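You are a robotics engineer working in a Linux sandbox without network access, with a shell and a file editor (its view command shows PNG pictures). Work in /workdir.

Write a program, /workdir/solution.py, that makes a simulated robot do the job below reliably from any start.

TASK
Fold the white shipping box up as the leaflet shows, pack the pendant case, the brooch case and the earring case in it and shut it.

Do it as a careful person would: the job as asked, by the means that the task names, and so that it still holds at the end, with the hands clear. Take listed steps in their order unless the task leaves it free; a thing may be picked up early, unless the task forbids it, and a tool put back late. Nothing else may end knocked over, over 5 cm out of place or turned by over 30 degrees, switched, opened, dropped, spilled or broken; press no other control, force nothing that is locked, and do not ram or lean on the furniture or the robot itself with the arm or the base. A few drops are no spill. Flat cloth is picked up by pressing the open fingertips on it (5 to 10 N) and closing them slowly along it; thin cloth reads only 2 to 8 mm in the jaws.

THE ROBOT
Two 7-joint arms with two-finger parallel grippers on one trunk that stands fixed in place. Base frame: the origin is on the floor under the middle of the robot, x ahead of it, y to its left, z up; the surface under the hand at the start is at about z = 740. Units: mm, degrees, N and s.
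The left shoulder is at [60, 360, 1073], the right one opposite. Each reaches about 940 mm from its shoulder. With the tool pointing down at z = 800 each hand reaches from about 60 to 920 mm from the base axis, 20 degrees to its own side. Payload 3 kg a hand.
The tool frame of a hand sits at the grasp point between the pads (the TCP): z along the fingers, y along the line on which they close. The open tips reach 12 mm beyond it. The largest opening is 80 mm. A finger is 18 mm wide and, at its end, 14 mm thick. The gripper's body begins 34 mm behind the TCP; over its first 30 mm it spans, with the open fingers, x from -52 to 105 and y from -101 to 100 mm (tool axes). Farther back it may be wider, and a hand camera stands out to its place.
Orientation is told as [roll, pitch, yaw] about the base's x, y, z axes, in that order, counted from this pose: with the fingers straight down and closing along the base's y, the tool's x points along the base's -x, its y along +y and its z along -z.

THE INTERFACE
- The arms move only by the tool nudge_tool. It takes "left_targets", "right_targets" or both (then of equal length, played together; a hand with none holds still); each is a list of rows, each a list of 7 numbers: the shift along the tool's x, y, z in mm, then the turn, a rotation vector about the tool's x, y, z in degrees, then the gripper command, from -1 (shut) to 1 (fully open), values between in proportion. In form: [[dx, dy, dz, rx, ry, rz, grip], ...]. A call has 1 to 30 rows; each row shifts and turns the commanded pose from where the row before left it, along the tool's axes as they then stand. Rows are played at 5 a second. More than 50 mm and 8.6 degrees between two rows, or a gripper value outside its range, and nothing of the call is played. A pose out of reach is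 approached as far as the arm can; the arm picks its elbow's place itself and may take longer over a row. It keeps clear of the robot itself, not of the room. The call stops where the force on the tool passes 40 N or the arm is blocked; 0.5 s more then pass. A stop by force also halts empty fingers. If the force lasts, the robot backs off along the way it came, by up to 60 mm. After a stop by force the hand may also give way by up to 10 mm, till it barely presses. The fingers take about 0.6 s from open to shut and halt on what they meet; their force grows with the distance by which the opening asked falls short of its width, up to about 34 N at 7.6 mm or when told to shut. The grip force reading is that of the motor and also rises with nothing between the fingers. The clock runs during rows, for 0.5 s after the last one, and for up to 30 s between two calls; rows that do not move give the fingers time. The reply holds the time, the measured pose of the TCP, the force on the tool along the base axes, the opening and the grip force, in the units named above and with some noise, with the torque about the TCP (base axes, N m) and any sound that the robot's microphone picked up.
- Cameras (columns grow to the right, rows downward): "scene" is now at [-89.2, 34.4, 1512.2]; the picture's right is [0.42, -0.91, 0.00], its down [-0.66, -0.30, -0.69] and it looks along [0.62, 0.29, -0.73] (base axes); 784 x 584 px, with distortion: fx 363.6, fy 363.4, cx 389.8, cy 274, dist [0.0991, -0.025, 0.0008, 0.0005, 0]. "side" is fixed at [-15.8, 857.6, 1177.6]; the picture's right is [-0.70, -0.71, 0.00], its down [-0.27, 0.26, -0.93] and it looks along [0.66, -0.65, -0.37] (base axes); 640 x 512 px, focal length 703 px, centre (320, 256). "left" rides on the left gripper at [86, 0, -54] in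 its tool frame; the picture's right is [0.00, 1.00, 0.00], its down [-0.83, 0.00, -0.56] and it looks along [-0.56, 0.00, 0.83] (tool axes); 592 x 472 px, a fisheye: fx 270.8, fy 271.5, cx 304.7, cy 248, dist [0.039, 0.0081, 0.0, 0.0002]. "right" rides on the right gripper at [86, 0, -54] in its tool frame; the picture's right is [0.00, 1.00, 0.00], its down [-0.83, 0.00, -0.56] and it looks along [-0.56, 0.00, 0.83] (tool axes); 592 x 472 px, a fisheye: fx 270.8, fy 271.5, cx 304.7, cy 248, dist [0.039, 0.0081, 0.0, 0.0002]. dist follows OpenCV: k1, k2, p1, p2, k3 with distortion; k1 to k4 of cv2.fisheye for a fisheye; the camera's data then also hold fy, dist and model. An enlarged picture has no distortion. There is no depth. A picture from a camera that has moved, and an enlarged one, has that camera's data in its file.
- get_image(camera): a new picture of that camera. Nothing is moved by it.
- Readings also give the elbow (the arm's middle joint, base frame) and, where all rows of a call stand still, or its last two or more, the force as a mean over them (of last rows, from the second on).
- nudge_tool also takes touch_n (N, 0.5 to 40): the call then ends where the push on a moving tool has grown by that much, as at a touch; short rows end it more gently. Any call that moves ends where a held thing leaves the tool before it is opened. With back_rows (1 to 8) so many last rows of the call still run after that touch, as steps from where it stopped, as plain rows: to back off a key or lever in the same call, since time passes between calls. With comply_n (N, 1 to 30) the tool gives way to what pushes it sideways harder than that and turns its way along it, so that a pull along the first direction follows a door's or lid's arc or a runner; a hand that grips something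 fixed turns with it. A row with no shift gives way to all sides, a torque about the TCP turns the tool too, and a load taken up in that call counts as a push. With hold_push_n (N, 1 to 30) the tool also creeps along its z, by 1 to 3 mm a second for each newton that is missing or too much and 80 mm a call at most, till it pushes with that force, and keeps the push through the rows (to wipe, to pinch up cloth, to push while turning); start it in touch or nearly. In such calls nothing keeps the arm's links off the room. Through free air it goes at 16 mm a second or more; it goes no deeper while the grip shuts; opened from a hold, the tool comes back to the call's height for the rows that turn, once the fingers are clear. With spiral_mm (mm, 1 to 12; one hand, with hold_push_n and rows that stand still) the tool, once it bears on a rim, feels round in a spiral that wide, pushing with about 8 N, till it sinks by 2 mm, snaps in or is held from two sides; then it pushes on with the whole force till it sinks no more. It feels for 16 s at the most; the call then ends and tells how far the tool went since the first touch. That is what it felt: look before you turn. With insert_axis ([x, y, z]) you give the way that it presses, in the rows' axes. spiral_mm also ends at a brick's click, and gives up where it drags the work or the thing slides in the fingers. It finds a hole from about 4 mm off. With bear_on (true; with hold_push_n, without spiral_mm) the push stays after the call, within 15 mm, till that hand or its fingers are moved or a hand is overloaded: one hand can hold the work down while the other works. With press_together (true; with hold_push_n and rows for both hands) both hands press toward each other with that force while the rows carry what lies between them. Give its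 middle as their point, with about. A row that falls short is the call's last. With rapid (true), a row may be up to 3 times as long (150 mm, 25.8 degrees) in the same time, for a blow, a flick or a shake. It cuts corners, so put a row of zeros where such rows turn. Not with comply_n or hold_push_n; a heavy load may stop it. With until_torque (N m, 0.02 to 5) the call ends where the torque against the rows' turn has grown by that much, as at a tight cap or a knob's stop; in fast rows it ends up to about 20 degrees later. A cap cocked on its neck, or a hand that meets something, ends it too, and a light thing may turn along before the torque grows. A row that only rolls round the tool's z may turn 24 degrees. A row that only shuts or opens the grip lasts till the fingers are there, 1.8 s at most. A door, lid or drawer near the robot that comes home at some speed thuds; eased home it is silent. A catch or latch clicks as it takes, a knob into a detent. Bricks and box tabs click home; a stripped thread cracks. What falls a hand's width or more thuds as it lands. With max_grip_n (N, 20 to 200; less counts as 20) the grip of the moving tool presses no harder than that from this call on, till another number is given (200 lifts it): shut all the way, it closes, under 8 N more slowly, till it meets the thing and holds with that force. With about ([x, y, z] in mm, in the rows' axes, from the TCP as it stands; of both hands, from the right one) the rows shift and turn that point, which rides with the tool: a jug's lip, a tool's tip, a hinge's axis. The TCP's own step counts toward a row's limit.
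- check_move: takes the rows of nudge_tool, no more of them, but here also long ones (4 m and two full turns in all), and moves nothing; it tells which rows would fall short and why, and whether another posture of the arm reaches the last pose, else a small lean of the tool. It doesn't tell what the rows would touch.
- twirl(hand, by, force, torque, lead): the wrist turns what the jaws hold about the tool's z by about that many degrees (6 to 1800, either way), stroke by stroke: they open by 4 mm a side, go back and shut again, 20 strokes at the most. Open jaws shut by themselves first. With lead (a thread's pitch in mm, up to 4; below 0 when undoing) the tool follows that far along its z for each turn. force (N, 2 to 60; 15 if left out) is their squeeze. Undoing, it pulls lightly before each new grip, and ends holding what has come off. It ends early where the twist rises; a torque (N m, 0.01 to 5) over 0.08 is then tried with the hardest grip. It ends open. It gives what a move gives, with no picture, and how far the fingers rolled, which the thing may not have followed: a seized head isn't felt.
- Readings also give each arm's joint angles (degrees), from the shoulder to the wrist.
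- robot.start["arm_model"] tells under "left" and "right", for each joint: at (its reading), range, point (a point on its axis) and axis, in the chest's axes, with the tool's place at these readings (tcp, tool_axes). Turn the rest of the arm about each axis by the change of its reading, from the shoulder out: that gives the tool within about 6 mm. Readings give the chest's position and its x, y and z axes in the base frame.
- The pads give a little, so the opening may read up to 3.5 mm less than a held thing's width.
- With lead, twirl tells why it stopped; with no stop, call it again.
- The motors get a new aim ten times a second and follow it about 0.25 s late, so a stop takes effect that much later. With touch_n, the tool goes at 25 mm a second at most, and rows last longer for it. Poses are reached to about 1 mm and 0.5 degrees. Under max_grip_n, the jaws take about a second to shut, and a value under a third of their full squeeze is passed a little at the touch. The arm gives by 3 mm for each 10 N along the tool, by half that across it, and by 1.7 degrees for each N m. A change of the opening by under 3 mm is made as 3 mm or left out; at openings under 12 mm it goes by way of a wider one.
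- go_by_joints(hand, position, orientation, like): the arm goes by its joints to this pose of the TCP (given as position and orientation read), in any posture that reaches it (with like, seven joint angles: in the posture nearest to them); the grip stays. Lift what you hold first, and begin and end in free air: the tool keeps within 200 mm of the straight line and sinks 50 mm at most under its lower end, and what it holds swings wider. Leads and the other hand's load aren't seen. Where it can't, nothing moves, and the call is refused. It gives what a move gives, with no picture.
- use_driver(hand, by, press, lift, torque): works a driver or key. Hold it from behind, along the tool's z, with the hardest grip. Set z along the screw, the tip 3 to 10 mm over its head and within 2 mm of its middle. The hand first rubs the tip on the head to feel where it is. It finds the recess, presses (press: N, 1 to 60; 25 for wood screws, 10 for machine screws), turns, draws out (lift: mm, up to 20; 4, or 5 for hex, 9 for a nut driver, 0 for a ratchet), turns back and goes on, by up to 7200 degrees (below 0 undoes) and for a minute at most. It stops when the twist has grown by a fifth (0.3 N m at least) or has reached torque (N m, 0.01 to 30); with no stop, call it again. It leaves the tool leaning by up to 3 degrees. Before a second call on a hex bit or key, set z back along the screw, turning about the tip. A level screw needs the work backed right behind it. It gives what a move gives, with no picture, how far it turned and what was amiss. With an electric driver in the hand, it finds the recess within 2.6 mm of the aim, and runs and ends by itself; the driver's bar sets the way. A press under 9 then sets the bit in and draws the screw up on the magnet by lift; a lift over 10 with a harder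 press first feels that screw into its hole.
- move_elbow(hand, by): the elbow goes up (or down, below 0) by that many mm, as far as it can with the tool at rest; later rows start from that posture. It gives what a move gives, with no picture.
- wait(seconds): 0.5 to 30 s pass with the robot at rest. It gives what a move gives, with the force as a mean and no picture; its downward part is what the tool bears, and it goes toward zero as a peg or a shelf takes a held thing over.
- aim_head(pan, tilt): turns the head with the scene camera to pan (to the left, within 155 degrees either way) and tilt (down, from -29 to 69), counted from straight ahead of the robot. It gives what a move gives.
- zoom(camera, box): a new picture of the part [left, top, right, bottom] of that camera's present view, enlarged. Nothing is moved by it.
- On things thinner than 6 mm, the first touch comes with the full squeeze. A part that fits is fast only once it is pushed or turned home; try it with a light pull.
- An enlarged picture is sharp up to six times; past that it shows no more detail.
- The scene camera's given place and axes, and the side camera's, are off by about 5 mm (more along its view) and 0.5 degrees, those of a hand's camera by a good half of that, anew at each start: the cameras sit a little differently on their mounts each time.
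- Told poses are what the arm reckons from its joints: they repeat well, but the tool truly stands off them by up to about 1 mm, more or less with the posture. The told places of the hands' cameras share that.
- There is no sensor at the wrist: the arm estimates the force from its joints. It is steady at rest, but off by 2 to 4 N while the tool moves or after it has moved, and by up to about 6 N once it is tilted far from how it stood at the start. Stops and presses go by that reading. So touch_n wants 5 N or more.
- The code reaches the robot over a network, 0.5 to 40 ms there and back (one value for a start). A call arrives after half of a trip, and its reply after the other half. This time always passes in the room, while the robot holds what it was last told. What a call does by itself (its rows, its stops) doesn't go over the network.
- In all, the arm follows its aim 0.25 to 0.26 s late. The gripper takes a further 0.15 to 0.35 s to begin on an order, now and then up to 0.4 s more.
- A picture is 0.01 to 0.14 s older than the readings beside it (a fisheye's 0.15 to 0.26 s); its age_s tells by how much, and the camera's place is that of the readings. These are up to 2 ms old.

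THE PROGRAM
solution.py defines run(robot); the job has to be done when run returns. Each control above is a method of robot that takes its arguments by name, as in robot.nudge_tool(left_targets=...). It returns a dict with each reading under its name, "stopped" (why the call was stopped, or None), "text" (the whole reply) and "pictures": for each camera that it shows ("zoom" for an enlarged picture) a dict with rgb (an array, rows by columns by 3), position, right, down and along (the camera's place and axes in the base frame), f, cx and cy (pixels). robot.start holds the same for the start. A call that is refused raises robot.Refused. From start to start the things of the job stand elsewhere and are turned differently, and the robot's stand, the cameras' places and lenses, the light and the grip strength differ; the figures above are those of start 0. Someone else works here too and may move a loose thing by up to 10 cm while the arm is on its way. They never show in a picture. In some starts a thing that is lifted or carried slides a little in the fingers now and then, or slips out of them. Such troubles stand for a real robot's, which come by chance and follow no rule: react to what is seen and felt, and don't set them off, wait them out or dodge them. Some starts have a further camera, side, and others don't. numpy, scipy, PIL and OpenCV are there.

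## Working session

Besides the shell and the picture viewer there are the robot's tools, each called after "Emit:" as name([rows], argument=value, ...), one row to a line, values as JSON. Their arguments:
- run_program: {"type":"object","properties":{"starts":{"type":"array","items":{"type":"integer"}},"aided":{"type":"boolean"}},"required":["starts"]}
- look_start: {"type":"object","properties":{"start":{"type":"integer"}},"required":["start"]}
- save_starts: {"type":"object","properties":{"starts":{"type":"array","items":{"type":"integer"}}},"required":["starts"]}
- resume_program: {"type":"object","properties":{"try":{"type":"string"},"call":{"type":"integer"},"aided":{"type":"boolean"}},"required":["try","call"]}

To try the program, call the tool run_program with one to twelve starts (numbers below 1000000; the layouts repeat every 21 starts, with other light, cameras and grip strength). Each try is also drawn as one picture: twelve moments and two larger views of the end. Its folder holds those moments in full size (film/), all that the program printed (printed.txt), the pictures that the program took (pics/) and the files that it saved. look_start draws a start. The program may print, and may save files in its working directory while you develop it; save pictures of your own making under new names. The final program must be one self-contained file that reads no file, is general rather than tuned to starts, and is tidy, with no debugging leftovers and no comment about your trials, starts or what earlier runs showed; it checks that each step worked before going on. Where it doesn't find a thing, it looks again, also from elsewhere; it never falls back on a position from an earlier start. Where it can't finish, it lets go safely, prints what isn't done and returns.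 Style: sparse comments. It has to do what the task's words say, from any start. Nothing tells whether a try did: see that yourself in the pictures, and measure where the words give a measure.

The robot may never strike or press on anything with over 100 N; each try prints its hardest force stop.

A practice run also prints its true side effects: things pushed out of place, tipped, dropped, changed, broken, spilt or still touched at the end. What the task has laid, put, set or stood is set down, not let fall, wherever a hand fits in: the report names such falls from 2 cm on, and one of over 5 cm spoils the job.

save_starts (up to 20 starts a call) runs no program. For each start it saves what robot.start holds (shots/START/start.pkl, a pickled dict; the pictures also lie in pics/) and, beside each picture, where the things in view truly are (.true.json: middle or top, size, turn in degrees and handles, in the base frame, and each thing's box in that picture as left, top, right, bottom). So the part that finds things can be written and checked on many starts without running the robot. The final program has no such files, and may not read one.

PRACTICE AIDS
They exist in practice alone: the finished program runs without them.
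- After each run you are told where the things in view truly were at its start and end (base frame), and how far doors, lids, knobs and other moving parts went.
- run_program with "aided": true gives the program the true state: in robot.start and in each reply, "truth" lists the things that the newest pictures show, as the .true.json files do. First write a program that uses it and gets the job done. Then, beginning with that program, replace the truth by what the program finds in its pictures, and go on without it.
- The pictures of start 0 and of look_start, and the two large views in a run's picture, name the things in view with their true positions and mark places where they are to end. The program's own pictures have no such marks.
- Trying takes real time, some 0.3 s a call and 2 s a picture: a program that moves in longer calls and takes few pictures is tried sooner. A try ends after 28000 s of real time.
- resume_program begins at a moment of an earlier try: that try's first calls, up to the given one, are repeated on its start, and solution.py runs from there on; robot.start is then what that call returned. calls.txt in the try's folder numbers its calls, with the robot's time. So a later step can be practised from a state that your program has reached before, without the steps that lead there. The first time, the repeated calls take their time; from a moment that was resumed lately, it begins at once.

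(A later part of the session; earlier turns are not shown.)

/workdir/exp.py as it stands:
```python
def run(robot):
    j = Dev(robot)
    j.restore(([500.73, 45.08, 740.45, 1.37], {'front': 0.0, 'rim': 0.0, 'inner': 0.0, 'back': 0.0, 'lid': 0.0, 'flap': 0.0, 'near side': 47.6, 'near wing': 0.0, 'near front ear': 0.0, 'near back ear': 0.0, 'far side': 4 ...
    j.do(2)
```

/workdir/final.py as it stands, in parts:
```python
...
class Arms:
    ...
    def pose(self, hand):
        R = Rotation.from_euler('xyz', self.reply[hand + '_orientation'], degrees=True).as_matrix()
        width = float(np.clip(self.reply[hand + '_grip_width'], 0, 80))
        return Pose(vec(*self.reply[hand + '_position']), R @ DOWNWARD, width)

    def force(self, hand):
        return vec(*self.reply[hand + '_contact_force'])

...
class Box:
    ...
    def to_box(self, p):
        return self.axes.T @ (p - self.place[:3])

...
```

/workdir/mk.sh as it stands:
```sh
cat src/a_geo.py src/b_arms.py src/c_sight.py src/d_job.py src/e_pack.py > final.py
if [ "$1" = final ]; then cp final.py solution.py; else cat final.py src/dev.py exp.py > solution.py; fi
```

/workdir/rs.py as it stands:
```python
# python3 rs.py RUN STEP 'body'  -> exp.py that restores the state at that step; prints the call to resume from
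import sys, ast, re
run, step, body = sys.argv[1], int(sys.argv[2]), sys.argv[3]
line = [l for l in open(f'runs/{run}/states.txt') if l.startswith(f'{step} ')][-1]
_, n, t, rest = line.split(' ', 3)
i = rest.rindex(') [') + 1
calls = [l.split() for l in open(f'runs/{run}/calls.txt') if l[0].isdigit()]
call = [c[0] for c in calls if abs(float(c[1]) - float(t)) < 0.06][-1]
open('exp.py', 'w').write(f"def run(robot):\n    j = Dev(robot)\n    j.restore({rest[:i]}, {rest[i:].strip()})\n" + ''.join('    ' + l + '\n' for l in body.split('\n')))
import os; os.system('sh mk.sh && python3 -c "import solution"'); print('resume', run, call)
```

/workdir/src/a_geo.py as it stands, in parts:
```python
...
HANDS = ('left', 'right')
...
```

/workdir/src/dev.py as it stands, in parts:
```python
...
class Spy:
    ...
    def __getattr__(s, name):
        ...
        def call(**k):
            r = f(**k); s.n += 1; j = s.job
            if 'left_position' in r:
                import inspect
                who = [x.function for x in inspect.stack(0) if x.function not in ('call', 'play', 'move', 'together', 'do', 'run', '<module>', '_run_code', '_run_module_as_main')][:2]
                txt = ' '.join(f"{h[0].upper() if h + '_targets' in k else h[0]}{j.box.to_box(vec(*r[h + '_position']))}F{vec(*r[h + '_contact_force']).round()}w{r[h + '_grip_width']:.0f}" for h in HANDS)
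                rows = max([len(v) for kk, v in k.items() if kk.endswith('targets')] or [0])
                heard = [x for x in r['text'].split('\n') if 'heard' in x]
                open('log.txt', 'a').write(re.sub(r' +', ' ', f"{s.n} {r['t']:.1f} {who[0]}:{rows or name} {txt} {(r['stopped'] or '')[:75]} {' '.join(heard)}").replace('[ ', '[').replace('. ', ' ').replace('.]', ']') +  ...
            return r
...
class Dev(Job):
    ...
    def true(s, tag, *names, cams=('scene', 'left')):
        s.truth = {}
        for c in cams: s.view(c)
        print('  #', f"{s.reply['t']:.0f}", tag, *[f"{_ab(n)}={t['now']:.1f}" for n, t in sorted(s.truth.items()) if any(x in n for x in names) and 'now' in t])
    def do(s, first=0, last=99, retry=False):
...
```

```bash
cd /workdir; cat src/c_sight.py
```

```text
Panel = namedtuple('Panel', 'parent hinge out outline')


def both_ways(half):
    return half + [(-u, v) for u, v in reversed(half)]


def make_panels():
    """The die cut: each panel's parent, a point of its crease, the way it runs from there, and its outline."""
    panels = {
        'base': Panel(None, None, None, both_ways([(96.5, -71.5), (96.5, 71.5)])),
        'front': Panel('base', (0, 72), (0, 1), both_ways([(97.4, 72), (97.4, 120)])),
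        'rim': Panel('front', (0, 120), (0, 1), both_ways([(94, 120), (94, 126)])),
        'inner': Panel('rim', (0, 126), (0, 1), both_ways([(94, 126), (91, 172.7)])),
        'back': Panel('base', (0, -72), (0, -1), both_ways([(96.5, -72), (96.5, -120)])),
        'lid': Panel('back', (0, -120), (0, -1), both_ways([(92, -120), (92, -253)])),
        'flap': Panel('lid', (0, -253), (0, -1), both_ways([(87.3, -253), (75.3, -292.2)])),
    }
    wing = [(0, 6), (7, 7), (15, 12), (23, 20), (31, 33), (39.9, 49), (39.9, 110.7), (0, 126)]
    for k, side in ((-1, 'near'), (1, 'far')):
        panels[side + ' side'] = Panel('base', (k * 97, 0), (k, 0),
                                       [(k * 97, -70), (k * 144.5, -70), (k * 144.5, 70), (k * 97, 70)])
        panels[side + ' wing'] = Panel('lid', (k * 92, -120), (k, 0), [(k * (92 + d), -120 - s) for d, s in wing])
        for m, end, length in ((1, 'front', 60.5), (-1, 'back', 55.7)):
            ear = [(3, 0), (3, length), (35, length), (45.7, length - 21), (45.7, 0)]
            panels[f'{side} {end} ear'] = Panel(side + ' side', (k * 97, m * 68), (0, m),
                                                [(k * (97 + a), m * (68 + r)) for a, r in ear])
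    return panels


PANELS = make_panels()
NAMES = list(PANELS)


def family(name):
    """A panel with all that hangs on it."""
    return [name] + [n for child, p in PANELS.items() if p.parent == name for n in family(child)]


def make_marks(spacing=5.0):
    """Points on cut edges, creases and slots: panel, panel across the crease or -1, place, outward direction."""
    def off_segment(p, a, b):
        return np.linalg.norm(p - a - np.clip((p - a) @ (b - a) / ((b - a) @ (b - a)), 0, 1) * (b - a))

    marks = []
    for name, panel in PANELS.items():
        corners = np.array(panel.outline, float)
        creases = [np.array(p.outline, float)[[0, -1]] for p in PANELS.values() if p.parent == name]
        for a, b in zip(corners, np.roll(corners, -1, 0)):
            out = unit(vec(b[1] - a[1], a[0] - b[0]))
            out *= np.sign(out @ (a - corners.mean(0)))
            crease = panel.parent and max(abs((c - panel.hinge) @ panel.out) for c in (a, b)) < 0.1
            n = int(np.linalg.norm(b - a) / spacing)
            for part in (np.arange(n) + 0.5) / max(n, 1):
                p = a + (b - a) * part
                if all(off_segment(p, *c) > 2.6 for c in creases):
                    marks.append((NAMES.index(name), NAMES.index(panel.parent) if crease else -1, *p, CARD, *out, 0))
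    for u in (*np.arange(-69, -38, spacing), *np.arange(39, 70, spacing)):
        marks += [(0, -1, u, 63, CARD, 0, 1, 0), (0, -1, u, 67, CARD, 0, -1, 0)]
    marks = np.array(marks)
    return marks[:, 0].astype(int), marks[:, 1].astype(int), marks[:, 2:5], marks[:, 5:]


MARK_PANEL, MARK_ACROSS, MARK_PLACE, MARK_OUT = make_marks()


class Box:
    """Where the box lies, and how far each crease is folded."""

    def __init__(self, x, y, z, yaw, angles=None):
        self.place = vec(x, y, z, yaw)
        self.angles = dict(angles or dict.fromkeys(NAMES[1:], 0.0))

    def but(self, angles=(), shift=0):
        return Box(*(self.place + shift), {**self.angles, **dict(angles)})

    @property
    def axes(self):
        return turn([0, 0, self.place[3]])

    def to_base(self, p):
        return self.place[:3] + self.axes @ np.asarray(p, float)

    def to_box(self, p):
        return self.axes.T @ (p - self.place[:3])

    def frames(self):
        """Rotations and shifts that take each panel from the flat blank to the base frame."""
        axes = np.array([(p.out[1], -p.out[0], 0) for p in list(PANELS.values())[1:]], float)
        folds = turn(axes * np.array([self.angles[n] for n in NAMES[1:]])[:, None])
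        R, t = [self.axes], [self.place[:3]]
        for name, fold in zip(NAMES[1:], folds):
            k, hinge = NAMES.index(PANELS[name].parent), vec(*PANELS[name].hinge, CARD)
            R.append(R[k] @ fold)
            t.append(t[k] + R[k] @ (hinge - fold @ hinge))
        return np.array(R), np.array(t)


def hand_blocks(width, own):
    """Boxes round a hand's parts, in its tool frame."""
    y = width / 2
    blocks = [((-12, s * y - 2 - 16 * (s < 0), -8), (12, s * y + 2 + 16 * (s > 0), 14)) for s in (-1, 1)]
    blocks += [((-14, s * y - 2 - 28 * (s < 0), -36), (14, s * y + 2 + 28 * (s > 0), -4)) for s in (-1, 1)]
    blocks += [((-24, -104, -108), (24, 104, -32))]
    if not own:
        blocks += [((-56, -35, -110), (0, 35, -43)), ((0, -24, -110), (113, 24, -47)), ((-60, -60, -330), (60, 60, -105))]
    return np.array(blocks, float)


class View:
    """A picture with its camera, and the hands that hide parts of it."""

    def __init__(self, picture, camera='scene', hands=None, mount=np.zeros(6)):
        self.picture, self.camera, self.hands = picture, camera, hands or {}
        self.rgb = np.ascontiguousarray(picture['rgb'])
        self.blue = cv2.GaussianBlur(self.rgb[..., 2].astype(np.float32), (0, 0), 0.7)
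        self.set_mount(mount)

    def set_mount(self, mount):
        """Corrects the told pose by a shift and a turn in the camera's own axes."""
        axes = np.array([self.picture[k] for k in ('right', 'down', 'along')], float)
        self.origin = self.picture['position'] + mount[:3] @ axes
        self.axes = turn(mount[3:]) @ axes

    def project(self, points):
        c = self.picture
        x, y, z = np.moveaxis((points - self.origin) @ self.axes.T, -1, 0)
        k = c.get('dist')
        if c.get('model') == 'fisheye':
            r = np.hypot(x, y) + 1e-9
            t = np.arctan2(r, z)
            scale = t * np.polyval([*k[::-1], 1], t * t) / r
            a, b = x * scale, y * scale
        else:
            a, b = x / np.maximum(z, 1), y / np.maximum(z, 1)
            if k is not None:
                r2 = np.minimum(a * a + b * b, 3)
                scale = np.polyval([k[4], k[1], k[0], 1], r2)
                a, b = (a * scale + 2 * k[2] * a * b + k[3] * (r2 + 2 * a * a),
                        b * scale + 2 * k[3] * a * b + k[2] * (r2 + 2 * b * b))
        return np.stack([a * c['f'] + c['cx'], b * c.get('fy', c['f']) + c['cy']], -1)

    def shows(self, points):
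        """Which points are in the picture and not behind a hand."""
        pixels = self.project(points)
        size = self.blue.shape[::-1]
        seen = np.all((pixels > 6) & (pixels < np.subtract(size, 7)), -1)
        seen &= unit(points - self.origin) @ self.axes[2] > cos(61)
        for hand, (p, R, width) in self.hands.items():
            start, rays = (self.origin - p) @ R, (points - self.origin) @ R
            ends = (hand_blocks(width, hand == self.camera)[:, :, None] - start) / (rays + 1e-9)
            enter, leave = ends.min(1).max(-1), ends.max(1).min(-1)
            seen &= ~np.any((enter < leave) & (enter < 1) & (leave > 0), 0)
        return seen

    def sample(self, image, pixels):
        pixels = pixels.astype(np.float32)
        return cv2.remap(image, pixels[..., 0], pixels[..., 1], cv2.INTER_LINEAR, borderMode=cv2.BORDER_REPLICATE)

    def from_above(self, middle, half, z, grain):
        """The picture as a map of the plane at height z, with the base x and y of its pixels."""
        ticks = np.arange(-half, half, grain)
        xy = np.stack(np.meshgrid(middle[0] + ticks, middle[1] + ticks), -1)
        points = np.dstack([xy, np.full(xy.shape[:2], z)])
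        seen = self.shows(points.reshape(-1, 3)).reshape(xy.shape[:2])
        return self.sample(self.rgb, self.project(points)) * seen[..., None].astype(np.uint8), xy


def mark_points(frames, origin, marks):
    """Where marks lie on the outline seen from origin, their way out of it, and which of them make an edge."""
    R, t = frames
    own, across = MARK_PANEL[marks], MARK_ACROSS[marks]
    middle = np.einsum('nij,nj->ni', R[own], MARK_PLACE[marks]) + t[own]
    out, normal = np.einsum('nij,nj->ni', R[own], MARK_OUT[marks]), R[own][:, :, 2]
    ray = unit(origin - middle)
    facing = np.sum(normal * ray, 1, keepdims=True)
    aside = unit(np.cross(np.cross(out, normal), ray))
    aside *= np.sign(np.sum(aside * out, 1, keepdims=True))
    crease = across >= 0
    beyond = np.sum(np.einsum('nij,nj->ni', R[across], MARK_OUT[marks]) * aside, 1)
    edge = np.where(crease, beyond < -0.05, np.abs(facing[:, 0]) > 0.1)
    return middle + CARD * np.where(crease[:, None], aside, normal * np.sign(facing)), aside, edge


def behind_card(frames, origin, points):
    hidden = np.zeros(len(points), bool)
    for R, t, panel in zip(*frames, PANELS.values()):
        start, rays = (origin - t) @ R, (points - origin) @ R
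        part = (CARD - start[2]) / (rays[:, 2] + 1e-9)
        hit = start[:2] + part[:, None] * rays[:, :2]
        corners = np.array(panel.outline, float)
        sides, to_hit = np.roll(corners, -1, 0) - corners, hit[:, None] - corners
        left = sides[:, 0] * to_hit[..., 1] - sides[:, 1] * to_hit[..., 0] > 0
        hidden |= (left.all(1) | ~left.any(1)) & (part > 0) & (part < 0.995)
    return hidden


def visible_marks(view, frames, parts):
    """The marks of these panels that the view shows, their pixels and their outward directions in the picture."""
    marks = np.flatnonzero(np.isin(MARK_PANEL, [NAMES.index(n) for n in parts]))
    points, aside, edge = mark_points(frames, view.origin, marks)
    seen = edge & view.shows(points) & ~behind_card(frames, view.origin, points)
    marks, points, aside = marks[seen], points[seen], aside[seen]
    pixels = view.project(points)
    R = frames[0][MARK_PANEL[marks]]
    along = unit(view.project(points + np.cross(np.einsum('nij,nj->ni', R, MARK_OUT[marks]), R[:, :, 2])) - pixels)
    normals = along[:, ::-1] * [1, -1]
    return marks, pixels, normals * np.sign(np.sum(normals * (view.project(points + aside) - pixels), 1, keepdims=True))


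def find_edges(view, pixels, normals, reach):
    """The offset and strength of the nearest clear step from bright to dark along each normal."""
    if not len(pixels):
        return np.zeros(0), np.zeros(0)
    offsets = np.arange(-reach - 1, reach + 1.1, 0.5)
    line = view.sample(view.blue, pixels[:, None] + offsets[:, None] * normals[:, None])
    step = (line[:, :-4] - line[:, 4:]) / (line.max(1, keepdims=True) + 20)
    offsets = offsets[2:-2]
    peak = (step[:, 1:-1] >= step[:, :-2]) & (step[:, 1:-1] > step[:, 2:])
    merit = peak * np.clip(step[:, 1:-1], 0, 0.3) * (1 - 0.5 * (offsets[1:-1] / reach) ** 2)
    k, rows = merit.argmax(1) + 1, np.arange(len(pixels))
    before, top, after = step[rows, k - 1], step[rows, k], step[rows, k + 1]
    fine = np.clip((after - before) / (2 * np.maximum(2 * top - before - after, 1e-6)), -0.5, 0.5)
    return offsets[k] + fine / 2, np.where(merit.max(1) > 0, np.clip((top - 0.03) / 0.12, 0, 1), 0)


def support(views, box, parts=NAMES, reach=2.0):
    """How many of these panels' marks lie on an edge in the views, and how many are in view."""
    frames, found, shown = box.frames(), 0, 0
    for view in views:
        marks, pixels, normals = visible_marks(view, frames, parts)
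        offset, strength = find_edges(view, pixels, normals, reach)
        found += np.sum(strength * (1 - 0.5 * (offset / reach) ** 2))
        shown += len(marks)
    return found, shown


def merit(views, box, parts=NAMES, reach=2.5):
    found, shown = support(views, box, parts, reach)
    return found - 0.3 * shown


def search_creases(views, box, creases):
    """Tries all angles of each crease in turn, on the panels that no later one moves."""
    for k, name in enumerate(creases):
        parts = [n for n in family(name) if not any(n in family(later) for later in creases[k + 1:])]
        guess = box.angles[name]
        angle = max(np.arange(-45 if 'ear' in name else -6, 125, 2.5),
                    key=lambda a: merit(views, box.but({name: a}), parts) - abs(a - guess) / 15)
        box = box.but({name: angle})
    return box


def refine(views, box, creases=(), parts=NAMES, reaches=(8, 5, 3, 2.5), mounts=None, move=True):
    """Fits the box's place, these creases and, if given, the cameras' mounts to the edges in the views."""
    creases, cameras = list(creases), list(mounts or ())
    spread = np.r_[np.multiply((20, 20, 0.01, 5), 1 if move else 1e-3), [4] * len(creases), [4, 4, 4, 0.6, 0.6, 0.6] * len(cameras)]

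    def model(x):
        for view in views:
            if view.camera in cameras:
                view.set_mount(x[4 + len(creases):].reshape(-1, 6)[cameras.index(view.camera)])
        return box.but({n: box.angles[n] + a for n, a in zip(creases, x[4:])}, x[:4])

    x = np.zeros(len(spread))
    for reach in reaches:
        frames, matches = model(x).frames(), []
        for view in views:
            marks, pixels, normals = visible_marks(view, frames, parts)
            offset, strength = find_edges(view, pixels, normals, reach)
            matches.append((marks, normals, np.sum(pixels * normals, 1) + offset, strength))

        def misses(x):
            frames = model(x).frames()
            return np.concatenate([np.sum(view.project(mark_points(frames, view.origin, marks)[0]) * normals, 1) - goal
                                   for view, (marks, normals, goal, _) in zip(views, matches)])

        miss = misses(x)
        slopes = np.stack([(misses(x + d) - miss) / 0.01 for d in 0.01 * np.eye(len(x))], 1)
        strength, change = np.concatenate([m[3] for m in matches]), np.zeros(len(x))
        for _ in range(10):
            weight = strength / (1 + ((miss + slopes @ change) / (reach / 3.5)) ** 2)
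            weighted = slopes.T * weight
            change = -np.linalg.solve(weighted @ slopes + np.diag(spread ** -2.0), weighted @ miss + x / spread ** 2)
        x = x + change
    for k, camera in enumerate(cameras):
        mounts[camera] = x[4 + len(creases):].reshape(-1, 6)[k]
    return model(x)


def search_box(view, box, middle, half=420, grain=4):
    """Matches the box's silhouette with the bright parts of the picture, at any place round middle."""
    image, xy = view.from_above(middle, half, box.place[2], grain)
    blue = image[..., 2].astype(np.float32)
    blue[blue == 0] = np.median(blue)
    size, trials = 2 * 330 // grain, []
    for yaw in range(-60, 61, 4):
        trial = Box(*box.place[:3], yaw, box.angles)
        shape = np.zeros((size, size), np.uint8)
        for R, t, panel in zip(*trial.frames(), PANELS.values()):
            corners = np.c_[panel.outline, np.full(len(panel.outline), CARD)] @ R.T + t
            cv2.fillPoly(shape, [np.int32((cast(corners, view.origin, box.place[2]) - box.place[:2]) / grain + size / 2)], 1)
        border = cv2.dilate(shape, np.ones((11, 11), np.uint8)) - shape
        padded = cv2.copyMakeBorder(blue, *[size // 2] * 4, cv2.BORDER_CONSTANT, value=float(np.median(blue)))
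        score = cv2.matchTemplate(padded, np.float32(shape / shape.sum() - border / border.sum()), cv2.TM_CCORR)
        _, best, _, (column, row) = cv2.minMaxLoc(score)
        trials.append((best, *(xy[0, 0] + grain * vec(column, row)), box.place[2], yaw))
    return Box(*max(trials)[1:], box.angles)


def cast(points, origin, z):
    """Where the rays from origin through the points meet the plane at height z."""
    rays = points - origin
    return origin[:2] + rays[..., :2] * (z - origin[2]) / rays[..., 2:]


Case = namedtuple('Case', 'name width channel tint')
CASES = (Case('pendant case', 54, 2, 0.17), Case('brooch case', 50, 1, 0.17), Case('earring case', 44, 0, 0.3))
CASE_HEIGHT = 20
CASE_LID = 10


def square(x, y, z, yaw, width):
    return vec(x, y, z) + width / 2 * vec((1, 1, 0), (-1, 1, 0), (-1, -1, 0), (1, -1, 0)) @ turn([0, 0, yaw]).T


def outside(points, corners):
    """How far points lie outside the convex hull of corners."""
    hull = corners[cv2.convexHull(np.float32(corners - corners.mean(0)), returnPoints=False)[:, 0]]
    sides, to_point = unit(np.roll(hull, -1, 0) - hull), points[:, None] - hull
    return np.max(to_point[..., 0] * sides[:, 1] - to_point[..., 1] * sides[:, 0], 1)


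def case_outline(view, case, near, half):
    """The border of the patch of a case's colour and size that lies nearest to a point, on its level; or None."""
    grain = max(0.5, half / 250)
    ticks = np.arange(-half, half, grain)
    points = np.stack(np.meshgrid(near[0] + ticks, near[1] + ticks, near[2]), -1)[:, :, 0]
    rgb = cv2.GaussianBlur(view.sample(view.rgb, view.project(points)).astype(np.float32), (0, 0), 1)
    own = rgb[..., case.channel]
    tint = (own - np.delete(rgb, case.channel, -1).max(-1)) / (own + 15)
    for level in case.tint + 0.025 * np.arange(5):
        borders = []
        for contour in cv2.findContours(np.uint8(tint > level), cv2.RETR_EXTERNAL, cv2.CHAIN_APPROX_NONE)[0]:
            sides = np.multiply(cv2.minAreaRect(contour)[1], grain / case.width)
            area = cv2.contourArea(contour) * (grain / case.width) ** 2
            if 0.75 < min(sides) and max(sides) < 1.6 and area > 0.7 * np.prod(sides):
                inner = cv2.fillPoly(np.zeros(tint.shape, np.uint8), [contour], 1) > 0
                if np.percentile(tint[inner], 70) > case.tint + 0.05:
                    borders.append(points[contour[:, 0, 1], contour[:, 0, 0]])
        if borders:
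            return min(borders, key=lambda border: np.linalg.norm(border.mean(0) - near))
    return None


def fit_case(sightings, case, z):
    """The middle of a case's top and its yaw, from pairs of a camera's place and the border seen from there."""
    def misses(x):
        top, rows = square(*x[:4], case.width), [vec((x[2] - z) / 12, x[4] / 2)]
        for origin, border in sightings:
            pixel = np.linalg.norm(origin - border[0]) / 270
            corners = cast(np.r_[top, top - CASE_LID * UP], origin, border[0, 2])
            rows.append(np.tanh(outside(border[:, :2], corners) / pixel / 2 - x[4] / 2) * 8 / len(border) ** 0.5)
        return np.concatenate(rows)

    middle, _, yaw = cv2.minAreaRect(np.float32(sightings[-1][1][:, :2]))
    return least_squares(misses, vec(*middle, z, yaw, 0)).x[:4]
```

```bash
cd /workdir; ls runs | tail -8; tail -60 runs/062_start19/log.txt | head -5; cat vt.py t3.py
```

```text
056_start2
056_start6
057_start19
058_start19
059_start19
060_start19
061_start19
062_start19
157 428.7 rise:1 L[163.4 -14.6 129.7]F[-1 1 0]w0 r[1.4 -158.9 16.8]F[-6 0 24]w80 
158 431.6 over:12 L[0.3 169.9 149.8]F[-0 1 -2]w60 r[1.4 -158.9 16.8]F[-6 -1 25]w80 
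159 433.1 rise:5 l[0.5 169.9 149.7]F[-2 1 -0]w60 R[1.5 -159.5 130.7]F[-2 0 0]w80 
160 434.0 over:2 l[0.2 169.8 149.9]F[-2 1 0]w60 R[0.3 -98.2 129.9]F[-1 -1 1]w80 
161 435.5 bear_down:5 l[0.4 170 149.8]F[0 0 0]w60 R[-0.4 -97.8 22.3]F[-0 0 1]w80 
import sys, time, json, glob, importlib, numpy as np, cv2
import tools
from final import *
import final as F
np.set_printoptions(precision=2, suppress=True, linewidth=170)
CAM_R = np.array([[0,1,0],[-0.8288,0,-0.5595],[-0.5595,0,0.8288]])
def tool_of(c, w=80):
    A = np.array([c['right'], c['down'], c['along']]); R = A.T @ CAM_R
    return Pose(c['position'] - R @ vec(86,0,-54), R, w)
def load_view(path, w=80, other=None):
    c = tools.load(path); cam = path.split('_')[-1][:-4]
    if c.get('dist') is not None: c['dist'] = np.array(c['dist'])
    hands = {cam: tool_of(c, w)} if cam in HANDS else {}
    if other: hands.update(other)
    return View(c, cam, hands)
def draw(view, box, scale=2, parts=NAMES, crop=True):
    im = cv2.resize(view.rgb, None, fx=scale, fy=scale, interpolation=cv2.INTER_CUBIC)
    m, px, n = visible_marks(view, box.frames(), parts); o, s = find_edges(view, px, n, 2.5)
    for p, k, oo in zip(px, s, o):
        cv2.circle(im, tuple(int(round(a*16)) for a in (p+0.5)*scale-0.5), 20, (0,255,0) if k > .5 and abs(oo) < 1 else (255,200,0) if k > .5 else (255,0,0), -1, cv2.LINE_AA, 4)
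    if crop and len(px):
        a = np.maximum(0, (px.min(0)-15)*scale).astype(int); b = ((px.max(0)+15)*scale).astype(int); im = im[a[1]:b[1], a[0]:b[0]]
    return im
def sheet(ims, cols=2, out='v/a.png'):
    H = max(i.shape[0] for i in ims); W = max(i.shape[1] for i in ims); M = np.zeros(((len(ims)+cols-1)//cols*H, cols*W, 3), np.uint8)
    for k, im in enumerate(ims): M[k//cols*H:k//cols*H+im.shape[0], k%cols*W:k%cols*W+im.shape[1]] = im
    tools.save(out, M)

import pickle
def load_obs(path):
    vs, place, angles, unknown, parts, T = pickle.load(open(path, 'rb'))
    views = [View(p, c, {h: Pose(*x) for h, x in hands.items()}, m) for p, c, hands, m in vs]
    box = Box(*place, angles)
    true = box.but({n: t['now'] for n, t in T.items() if 'now' in t})
    return views, box, unknown, parts, true, T
from vt import *
ims=[]
for a in sys.argv[2:]:
    views, box, u, parts, true, T = load_obs(f'runs/{sys.argv[1]}/obs{int(a):03d}.pkl')
    b=refine(views,true,parts=parts)
    print(a,u,b.place,support(views,b,parts))
    for v in views:
        im=draw(v,b,1.0,parts,crop=False); ims.append(im)
sheet(ims,2)
```

```bash
cd /workdir; sed -n 160,200p runs/062_start19/log.txt | cut -c1-230; cat runs/062_start19/printed.txt | head -40; cat runs/062_start19/states.txt | cut -c1-60
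```

```text
196 495.1 start_flap:3 l[2.2 -142 17.1]F[-8 6 23]w80 R[-57.4 -305 12.5]F[2 -3 -1]w0 
197 496.3 start_flap:3 l[2.2 -142 17.1]F[-8 6 23]w80 R[-57.4 -304.6 12.5]F[1 -9 -0]w0 
198 499.8 start_flap:15 l[2.3 -141.6 17.1]F[-5 7 23]w80 R[-57.7 -292.7 40.2]F[-2 -11 4]w0 
199 502.3 wait:wait l[2.3 -141.6 17.1]F[-5 6 23]w80 r[-57.7 -292.4 40.7]F[-1 -10 3]w0 
200 504.0 start_flap:6 l[2.3 -141.6 17.1]F[-5 6 23]w80 R[-57.7 -311.5 19.2]F[0 -1 2]w0 
201 507.5 bend:15 l[2.3 -141.6 17.1]F[-5 6 23]w80 R[-58.2 -282.4 39.3]F[-1 -5 -1]w0 
202 511.0 wait:wait l[2.3 -141.6 17.1]F[-5 6 23]w80 r[-58.1 -282.3 39.4]F[-1 -4 -1]w0 
203 512.4 bend:4 l[2.3 -141.6 17.1]F[-5 7 23]w80 R[-57.6 -311 46.1]F[-1 -0 -0]w0 
204 514.2 rise:3 l[2.3 -141.6 17.1]F[-6 7 23]w80 R[-57.1 -312 109.4]F[-2 -1 0]w0 
205 515.2 wait:wait l[2.4 -141.7 17.1]F[-5 6 23]w80 r[-56.8 -311.5 109.5]F[-1 -1 2]w0 
208 517.1 rise:5 L[1.5 -140.7 129.8]F[-2 0 -3]w80 r[-55.9 -311.7 109.2]F[-1 -1 1]w0 
209 520.2 over:13 L[0.3 67.7 129.7]F[-0 0 2]w34 r[-56 -311.8 109.2]F[-0 -2 -0]w0 
210 521.7 grip_front:5 L[-0.4 68.2 36.3]F[1 2 2]w34 r[-56.1 -312 109.4]F[-0 -2 1]w0 
211 523.8 grip_front:6 L[0.1 69.6 36.2]F[-1 2 1]w3 r[-56.1 -312.5 109.7]F[-1 -4 2]w0 
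212 525.3 grip_front:5 L[0.6 69.8 33.5]F[-1 3 0]w3 r[-56.1 -312.5 109.7]F[-1 -3 2]w0 
213 529.2 over:13 l[0.6 68.9 33.6]F[-1 1 -0]w3 R[0.1 -316.4 109.5]F[-2 -0 -1]w0 
214 530.0 tuck_elbow:move_elbow l[0.7 68.9 33.5]F[-1 1 1]w3 r[0.2 -316.5 109.6]F[-2 -0 -1]w0 
215 531.5 swing_back:5 l[0.7 69.7 33.5]F[-0 4 1]w3 R[-0.4 -317.9 15.7]F[-2 -4 2]w0 
216 534.2 swing_back:11 l[1.4 75.8 34.3]F[0 18 9]w10 R[1.3 -288.3 46.9]F[-1 -18 5]w0 
217 540.4 swing_back:28 l[0.1 69.7 33.2]F[0 6 2]w3 R[1.1 -67.3 203.5]F[-2 -6 6]w0 
218 541.4 wait:wait l[0.1 69.7 33.2]F[-0 6 2]w3 r[1.2 -67.2 203.4]F[-2 -6 6]w0 
219 547.7 swing_back:29 l[0 68.6 33.1]F[0 2 1]w3 R[-0.4 -299.2 133.1]F[-1 0 0]w0 
220 548.7 wait:wait l[0.1 68.7 33.1]F[1 2 1]w3 r[-0.3 -298.9 133 ]F[-2 -0 1]w0 
223 550.3 rise:3 l[0 68.6 33 ]F[0 0 -0]w3 R[-0.5 -299.3 220 ]F[-2 -1 -1]w0 
224 553.4 over:13 l[0 68.6 33.1]F[2 -1 1]w3 R[-112.6 -130.1 220.9]F[-1 -2 1]w0 
225 554.1 lay_lid:4 l[0.1 68.6 33 ]F[3 1 1]w3 R[-112.4 -129.7 213.2]F[-1 -1 2]w0 
226 554.8 _take_stop:1 L[0.1 68.6 33 ]F[2 2 1]w3 r[-112.4 -129.7 213.2]F[-1 -1 2]w0 
== 2 creasing the sides t=122.3
  133 o2 [501.4  45.    1.4] e[-0.6 -1.   0.4] 327/344
  160 o4 [500.5  45.    1.1] e[-1.5 -1.   0.1] 289/323 fs=87/87 ffe=-10/-10 fbe=-10/-10
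  192 o6 [502.4  45.    1.5] e[-0.6 -1.   0.5] 238/333 ns=96/94 nfe=-32/-36 nbe=-36/-36
== 3 folding in the back ears t=192.0
  194 o8 [502.3  45.    1.5] e[-0.7 -1.   0.5] 238/333 nbe=-36/-36
  222 o10 [502.   45.    1.5] e[-1.  -1.   0.5] 282/360 ns=93/86 nbe=88/82
  224 o12 [502.2  45.    1.5] e[-0.8 -1.   0.5] 275/352 fbe=-10
  252 o14 [502.3  45.1   1.4] e[-0.7 -0.9  0.4] 290/352 fbe=82/81
== 4 folding in the front ears t=252.4
  265 o16 [502.5  45.4   1.4] e[-0.5 -0.6  0.4] 270/380 nfe=-36/-36
  293 o18 [502.2  45.7   1.4] e[-0.8 -0.3  0.4] 224/310 nfe=84/82
  294 o20 [502.2  45.8   1.4] e[-0.8 -0.2  0.4] 225/310 ffe=-9
  324 o22 [502.6  45.    1.4] e[-0.4 -1.   0.4] 232/339 ffe=82/82
== 5 raising the front wall t=324.4
  338 o24 [502.6  45.8   1.5] e[-0.4 -0.2  0.5] 185/257
  360 o26 [503.9  46.3   1.5] e[-0.1  0.3  0.5] 166/233 ri=22/23
  390 o28 [504.1  46.3   1.6] e[-0.9  0.3  0.6] 200/261 fr=52/51
== 6 locking the front wall t=390.3
  401 o30 [504.1  45.5   1.3] e[ 0.1 -0.5  0.3] 182/278
  439 o32 [503.9  46.2   1.5] e[-1.1  0.2  0.5] 195/321
  475 o34 [504.4  46.2   1.6] e[-0.6 -0.8  0.6] 121/283 fr=84/90 ri=76/70 in=96/108 ffe=85/90
== 7 raising the back wall t=475.1
  488 o36 [503.7  45.9   1.5] e[-1.3 -0.1  0.5] 194/201
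  515 o38 [504.2  45.9   1.3] e[-1.8 -1.1  0.3] 180/189 in=108/63 fl=35/35
  LOST
  549 o40 [504.2  45.9   1.3] e[-3.8 54.9 -0.7] 12/435 fr=84/9 ri=76/41 in=108/49 ba=36 li=0/24 fl=35/-49 nfe=87/82 fs=89/84
TROUBLE 554.8 a pose is out of reach
2 0 122.3 ([500.73, 45.08, 740.45, 1.37], {'front': 0.0, 'ri
3 38 192.0 ([502.36, 44.96, 740.45, 1.5], {'front': 0.0, 'ri
4 66 252.4 ([502.25, 45.05, 740.45, 1.43], {'front': 0.0, 'r
5 101 324.4 ([502.61, 45.04, 740.44, 1.39], {'front': 0.0, '
6 135 390.3 ([504.13, 46.26, 740.44, 1.6], {'front': 52.2, '
7 183 475.1 ([504.38, 46.17, 740.44, 1.64], {'front': 84.2, 
```

```bash
cd /workdir; grep -n "def roll_front" -A48 old/fold.py; grep -n "roll_front\|grip\|click" runs/061_start19/log.txt | cut -c1-220 | head -40
```

```text
146:    def roll_front(s, h='left'):
147-        bc = s.by_corner
148-        s.over(h, bc((0, 125, 0), 1, 47)[0], 0, w=47)
149-        s.path(h, [bc((0, 125, 78), 1, 47)], free=True, settle=2)
150-        pts = [bc(s.chain(a, b, 33, share=0.9), 1, 47) for a, b in ((52, 45), (65, 45), (78, 46), (88, 50), (90, 60))]
151-        pts += [bc(s.chain(90, b, 38, share=1), 1, 47, t) for b, t in ((66, 4), (74, 8), (82, 12))] + [bc((0, 29, 50), 0, 47, 15)]
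152-        s.path(h, pts, step=5, tag='top'); s.locate('top', at=(0, 60, 30), size=260)
153-        def down(b, r=38):
154-            p = V(0, 65 + r*cos(b+90) + 1.5*cos(b), 48 + r*sin(b+90) + 1.5*sin(b))
155-            t = 15 - 23*np.clip((b-105)/50, 0, 1)
156-            return bc(p, 0, (75-p[1])/cos(t), t)
157-        s.path(h, [down(b) for b in (100, 110, 120, 130, 140, 150, 156)], step=2.5, settle=2, tag='down')
158-        s.locate('', at=(0, 60, 30), size=260)
159-        def squeeze(v, t): return (V(0, v, 13) - rot('x', -t) @ V(0, 0, -TIP), rot('x', -t) @ R0, 0)
160-        s.to(h, w=0, settle=3, tag='shut'); s.locate('', at=(0, 60, 30), size=260)
161-        for v, t in ((64, 0), (66, 7), (67, 14), (68, 0)):
162-            s.path(h, [squeeze(v, t)], ang=2, settle=2, tag=f't{t}')
163-            s.locate('', at=(0, 60, 30), size=260)
164-        s.to(h, w=30, settle=3); s.rise(h)
165-        s.locate('free', ('side', 'scene'), (0, 60, 30), 260)
166-    def first_stroke(s, h, hinge, out, L, yaw, top):
167-        """Starts a flat flap by the friction of a finger's back on its edge."""
168-        hinge, out = V(*hinge), V(*out)
169-        def tcp(r, z): return (hinge + out*(r+13.5) + UP*(z+TIP), None, None)
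170-        s.over(h, tcp(L+8, 0)[0], yaw, w=0)
171-        s.path(h, [tcp(L+4, 6)], settle=1, free=True); s.path(h, [tcp(L+4, 0), tcp(L-2, 0)], step=1.5, settle=1, tag='down')
172-        ax = [float(x) for x in np.round(s.b.cmd[h][1].T @ s.A @ -out, 2)]
173-        s.path(h, [tcp(L-2, 0)]*4 + [tcp(L*cos(t)-2, L*sin(t)) for t in np.linspace(0, top, int(top/3)+1)[1:]], step=4, settle=5, tag='rise', hold_push_n=11, insert_axis=ax)
174-        s.locate('risen')
175-        s.b.wait(2)
176-        s.path(h, [tcp(L+5, L*sin(top-3)), tcp(L+5, 3)], step=8, settle=1, free=True)
177-        s.locate('rest')
178-    def start_front(s, h='left'):
179-        bc = s.by_corner
180-        s.over(h, bc((0, 181, 1), 1, 0)[0], 0, w=0)
181-        s.path(h, [bc((0, 178, 7), 1, 0)], settle=1, free=True)
182-        s.path(h, [bc((0, 177, 0.3), 1, 0), bc((0, 168.5, 0.3), 1, 0)], step=1.5, tag='touch')
183-        way = [(168.5, 4), (168, 9), (167, 14), (165.5, 19), (163.5, 24), (161, 29), (158, 33), (154, 37), (150, 40), (146, 42), (142, 44)]
184-        for part in (way[:7], way[7:9], way[9:]):
185-            s.path(h, [bc((0, v, z), 1, 0) for v, z in part], step=5, settle=2, tag='one')
186-            s.locate('one')
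187-        s.b.wait(5)
188-        s.path(h, [bc((0, v, z), 1, 0) for v, z in ((150, 44), (165, 44), (180, 50), (190, 90))], step=12, free=True)
189-        s.locate('rest')
190-    def by_corner(s, p, back, w, tilt=0):
191-        R = rot('x', -tilt) @ rpy(0, 0, 0)
192-        return (V(*p) - R @ V(0, -w/2 - 13.5*back, TIP), R, w)
193-    def raise_front(s, h='left'):
194-        R = rot('x', -45) @ rpy(0, 0, 90)
48:66 440.8 roll_front:5 L[0.2 165.5 90.1]F[-0 1 0]w47 r[1 -97.2 16.7]F[-7 -2 25]w80 
49:67 447.1 roll_front:29 L[1.1 55.7 59.1]F[-1 4 8]w46 r[1.1 -97.2 16.7]F[-6 -1 25]w80 
50:68 451.0 roll_front:17 L[0.7 60.9 30.2]F[1 3 7]w26 r[1.1 -97.2 16.7]F[-6 -1 24]w80 
51:69 452.9 grip:4 L[1 67 30]F[0 19 8]w11 r[1.8 -98.4 16.8]F[-4 -5 25]w80 
52:70 454.6 roll_front:7 L[3.2 66.8 17.9]F[1 0 3]w9 r[2.8 -99.4 17.3]F[0 -1 3]w79 stopped in row 6 (left hand): the force on the tool passed its limit at 47 
```

```bash
cd /workdir; grep -n "" runs/062_start19/log.txt | sed -n 128,156p | cut -c1-260; echo; tail -12 runs/061_start19/log.txt | cut -c1-260; ls runs/062_start19 runs/062_start19/pics | head -70
```

```text
128:158 431.6 over:12 L[0.3 169.9 149.8]F[-0 1 -2]w60 r[1.4 -158.9 16.8]F[-6 -1 25]w80 
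129:159 433.1 rise:5 l[0.5 169.9 149.7]F[-2 1 -0]w60 R[1.5 -159.5 130.7]F[-2 0 0]w80 
130:160 434.0 over:2 l[0.2 169.8 149.9]F[-2 1 0]w60 R[0.3 -98.2 129.9]F[-1 -1 1]w80 
131:161 435.5 bear_down:5 l[0.4 170 149.8]F[0 0 0]w60 R[-0.4 -97.8 22.3]F[-0 0 1]w80 
132:162 437.6 bear_down:8 l[0 169.9 150 ]F[0 0 0]w60 R[0.6 -98.4 16.5]F[-8 -5 24]w80 
133:163 438.6 wait:wait l[0 169.9 150 ]F[0 0 0]w60 r[0.6 -98.4 16.5]F[-8 -5 24]w80 
134:166 440.1 roll_front:4 L[0 171.7 90.4]F[-2 2 1]w60 r[0.5 -99 16.5]F[-8 -4 24]w80 
135:167 446.4 roll_front:29 L[-0 54.5 56.9]F[1 2 2]w46 r[0.6 -98.9 16.5]F[-8 -4 24]w80 
136:168 450.5 roll_front:17 L[0 60.4 30.7]F[1 -1 1]w26 r[0.9 -99.2 16.9]F[-1 -0 2]w80 stopped in row 17 (left hand): the held thing left the tool; the commanded 
137:169 451.9 _take_stop:4 l[0.4 60.4 30.7]F[0 -1 1]w26 R[0.9 -99.1 16.5]F[-6 -4 27]w80 
138:170 452.8 roll_front:2 L[0.4 60.4 30.6]F[-0 0 7]w26 r[0.9 -99.1 16.5]F[-6 -4 26]w80 
139:171 454.3 grip:4 L[0.4 60.8 30.7]F[-0 3 6]w25 r[0.9 -99.1 16.5]F[-6 -4 26]w80 
140:172 456.2 roll_front:7 L[0.6 62.9 30.2]F[-6 3 12]w20 r[0.9 -99.1 16.5]F[-6 -4 26]w80 
141:173 457.9 roll_front:6 L[0.6 64.9 29.4]F[-2 -4 9]w19 r[0.9 -99.1 16.5]F[-6 -4 26]w80 
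142:174 459.6 roll_front:6 L[0.6 66.9 28 ]F[-1 -7 6]w18 r[0.9 -99 16.5]F[-6 -4 26]w80 
143:175 462.2 roll_front:10 L[0.7 64.8 30.4]F[-1 -4 9]w18 r[1.2 -98.7 16.8]F[-5 -3 26]w80 
144:176 463.9 roll_front:6 L[0.8 63.6 30.4]F[-2 -1 13]w20 r[1.2 -98.7 16.8]F[-5 -3 26]w80 
145:177 467.0 roll_front:13 L[1.1 68.4 28.9]F[-2 -7 11]w15 r[1.3 -98.7 16.8]F[-5 -3 26]w80 
146:178 469.5 roll_front:10 L[0.9 67.1 28.3]F[0 -4 5]w13 r[1.3 -98.6 16.8]F[-5 -3 26]w80 
147:179 472.1 grip:4 L[0.9 67.6 28.8]F[1 2 1]w30 r[1.3 -98.6 16.8]F[-5 -3 26]w80 
148:180 474.1 rise:4 L[0.2 69.3 129.4]F[-1 1 -0]w30 r[1.3 -98.6 16.8]F[-5 -3 26]w80 
149:181 475.1 wait:wait l[0.2 69.3 129.3]F[-1 1 -0]w30 r[1.3 -98.6 16.8]F[-5 -3 26]w80 
150:184 477.1 rise:5 l[0.3 69.3 129 ]F[-0 0 0]w30 R[-1.2 -97.7 129.6]F[-0 -0 -1]w80 
151:185 480.0 over:12 l[0.5 69.2 129 ]F[-0 0 -0]w30 R[-59.3 -304.5 130.1]F[1 -0 -0]w0 
152:186 483.8 over:13 L[1.5 -141.7 130.3]F[-1 -1 -3]w80 r[-59.1 -304.1 130 ]F[0 -1 -1]w0 
153:187 485.4 bear_down:5 L[0.3 -142 23 ]F[-2 1 -0]w80 r[-59.1 -304.1 130 ]F[-1 -0 -1]w0 
154:188 487.5 bear_down:8 L[1 -142.3 17.1]F[-8 6 23]w80 r[-59.5 -304 130.3]F[-0 -0 -1]w0 
155:189 488.5 wait:wait l[1 -142.3 17.1]F[-8 6 23]w80 r[-59.5 -304 130.3]F[-1 -0 -1]w0 
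156:192 489.3 over:1 l[2.1 -142 17.1]F[-8 6 23]w80 R[-57.5 -313.6 130.2]F[0 -1 0]w0 

58 431.7 over:1 L[-0 169.7 150.3]F[0 2 -1]w47 r[-0.5 -47.7 14.5]F[-1 -3 22]w50 
59 433.2 rise:5 l[0.3 169.7 150 ]F[1 -0 1]w47 R[-3 -49.3 130.3]F[-1 -0 -0]w50 
60 434.5 over:3 l[0.3 169.9 149.9]F[2 -0 1]w47 R[0.4 -97.8 129.7]F[-0 -0 1]w80 
61 436.0 bear_down:5 l[0.4 170 149.9]F[1 0 -0]w47 R[-0.2 -98 22.8]F[-1 0 1]w80 
62 438.1 bear_down:8 l[-0 170 150.1]F[1 0 -0]w47 R[0.2 -98.1 16.7]F[-7 -2 25]w80 
63 439.1 wait:wait l[-0 170 150.1]F[1 0 -0]w47 r[0.2 -98.1 16.7]F[-7 -2 25]w80 
66 440.8 roll_front:5 L[0.2 165.5 90.1]F[-0 1 0]w47 r[1 -97.2 16.7]F[-7 -2 25]w80 
67 447.1 roll_front:29 L[1.1 55.7 59.1]F[-1 4 8]w46 r[1.1 -97.2 16.7]F[-6 -1 25]w80 
68 451.0 roll_front:17 L[0.7 60.9 30.2]F[1 3 7]w26 r[1.1 -97.2 16.7]F[-6 -1 24]w80 
69 452.9 grip:4 L[1 67 30]F[0 19 8]w11 r[1.8 -98.4 16.8]F[-4 -5 25]w80 
70 454.6 roll_front:7 L[3.2 66.8 17.9]F[1 0 3]w9 r[2.8 -99.4 17.3]F[0 -1 3]w79 stopped in row 6 (left hand): the force on the tool passed its limit at 47 
71 456.1 _take_stop:5 l[2.9 67 18.3]F[1 1 0]w9 R[2.8 -99.2 16.8]F[-3 -7 25]w79 
runs/062_start19:
calls.txt
film
film.png
log.txt
obs002.pkl
obs004.pkl
obs006.pkl
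obs008.pkl
obs010.pkl
obs012.pkl
obs014.pkl
obs016.pkl
obs018.pkl
obs020.pkl
obs022.pkl
obs024.pkl
obs026.pkl
obs028.pkl
obs030.pkl
obs032.pkl
obs034.pkl
obs036.pkl
obs038.pkl
obs040.pkl
pics
printed.txt
solution.py
states.txt

runs/062_start19/pics:
100_right.json
100_right.png
109_left.json
109_left.png
110_right.json
110_right.png
125_left.json
125_left.png
126_right.json
126_right.png
144_left.json
144_left.png
145_right.json
145_right.png
147_left.json
147_left.png
148_right.json
148_right.png
160_left.json
160_left.png
161_right.json
161_right.png
163_left.json
163_left.png
164_right.json
164_right.png
176_left.json
176_left.png
177_right.json
177_right.png
187_left.json
187_left.png
188_right.json
188_right.png
199_left.json
199_left.png
200_right.json
200_right.png
202_left.json
```

```bash
cd /workdir; grep -n " 45[0-4]\.\| 44[0-9]\." runs/062_start19/calls.txt | cut -c1-200; head -3 runs/062_start19/calls.txt | cut -c1-200; grep -h "grip_force\|grip force" -r runs/040*/printed.txt | head; tail -30 runs/040*/printed.txt | cut -c1-250
```

```text
245:245 440.1 s nudge_tool
246:246 446.4 s nudge_tool
247:247 450.5 s nudge_tool
248:248 451.9 s nudge_tool
249:249 452.8 s nudge_tool
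250:250 454.3 s nudge_tool
1 1.0 s nudge_tool
2 3.9 s nudge_tool
3 4.9 s aim_head
   # start (508.0, -9.0, 741.0, 4.0, 0) fw=52 iw=6 lbe=91 lfe=84 ls=86 rbe=84 rfe=84 rs=85 wt=39
   elbow right [228.1, -357.9, 1353.0] [217.0, -330.9, 1358.2]
387.0 hold r p[ 515.4 -106.6  757.5] e[0.6 0.2 9.6] 0.2 F[-8.7 -1.9 26.6] w79.8 
395.9 top l p[504.4  46.2 797.5] e[0.2 0.5 1.3] 0.5 F[2.5 2.8 4. ] w47.1 
   # top (507.0, -8.0, 741.0, 4.0, 0) fw=91 iw=14 lfe=97 ls=87 rfe=98 rs=87 wt=76
400.2 down l p[504.5  52.9 772.7] e[1.6 1.2 4.4] 1.3 F[2.7 0.4 1.2] w27.9 stopped in row 18 (left hand): the held thing left the tool; the commanded pose is now the
402.6 down l p[503.   52.9 770.5] e[0.1 1.2 2.3] 0.5 F[6.  3.8 8.1] w28.3 
   #  (508.0, -6.0, 741.0, 4.0, 0) iw=56 lfe=90 ls=90 rfe=90 rs=90 wt=98
404.4 shut l p[502.6  56.2 770.6] e[-0.3  4.5  2.4] 0.5 F[-0.6  9.7 10.2] w20.9 
   #  (508.0, -6.0, 741.0, 4.0, 0) iw=84 lfe=92 rfe=92 wt=80
406.1 t0 l p[502.5  60.8 770.5] e[-1.   3.   4.9] 0.5 F[-6.   8.3 14.8] w9.2 
   #  (509.0, -7.0, 741.0, 4.0, 0) iw=109 lfe=90 rfe=90 wt=71
407.9 t7 l p[502.5  61.  770.2] e[-1.8  0.7  4.7] 1.6 F[-5.1  2.1 13.6] w10.2 
   #  (509.0, -7.0, 741.0, 4.0, 0) 
409.6 t14 l p[502.4  61.5 769.8] e[-1.7 -1.3  4.6] 1.7 F[-1.7 -2.2 12.8] w12.5 
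   #  (509.0, -7.0, 741.0, 4.0, 0) iw=111 wt=69
412.2 t0 l p[502.7  60.8 768.6] e[-1.5 -0.   3. ] 0.3 F[-0.6  2.1  8.2] w9.3  heard: click, click
   #  (509.0, -7.0, 741.0, 4.0, 0) iw=100 wt=81
   # free (509.0, -7.0, 741.0, 4.0, 0) fw=90 iw=98
```

```bash
cd /workdir; python3 - <<'E'
import re
s=open('src/dev.py').read()
s=s.replace("""w{r[h + '_grip_width']:.0f}" for h in HANDS)""","""w{r[h + '_grip_width']:.1f}g{r[h + '_grip_force']:.0f}" for h in HANDS)""")
s=s.replace("""        print('  #', f"{s.reply['t']:.0f}", tag,""","""        print('  #', f"{s.reply['t']:.0f}", tag, s.box.to_box(s.pose('left').p), s.force('left').round(), f"w{s.pose('left').width:.1f} g{s.reply['left_grip_force']:.0f}", 'CLICK' * s.reply['text'].count('click'),""")
open('src/dev.py','w').write(s)
E
python3 rs.py 062_start19 6 "j.box.place[:] = (503.9, 46.2, 740.44, 1.5)
j.aim['right'] = j.pressing['right'] = j.aim['right']._replace(p=j.aim['right'].p - 9.5 * UP)
T = lambda tag: j.true(tag, 'front', 'rim', 'inner', 'side', cams=('scene', 'right'))
T('start')
j.grip('left', 0); T('shut')
j.wait(2); T('waited')
for v, z, tilt in ((64, 17, 0), (66, 17, 0), (68, 17, 0), (68, 17, -7), (68, 17, 0)):
    j.move('left', by_point((0, v, z), attitude(0, -tilt), (0, 0, TIP), 0), angle=2, settle=2); T(f'{v} {z} {tilt}')
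j.grip('left', 11); T('11')
j.grip('left', 30); T('30')
j.wait(10); T('later')"
```

```text
resume 062_start19 214
```

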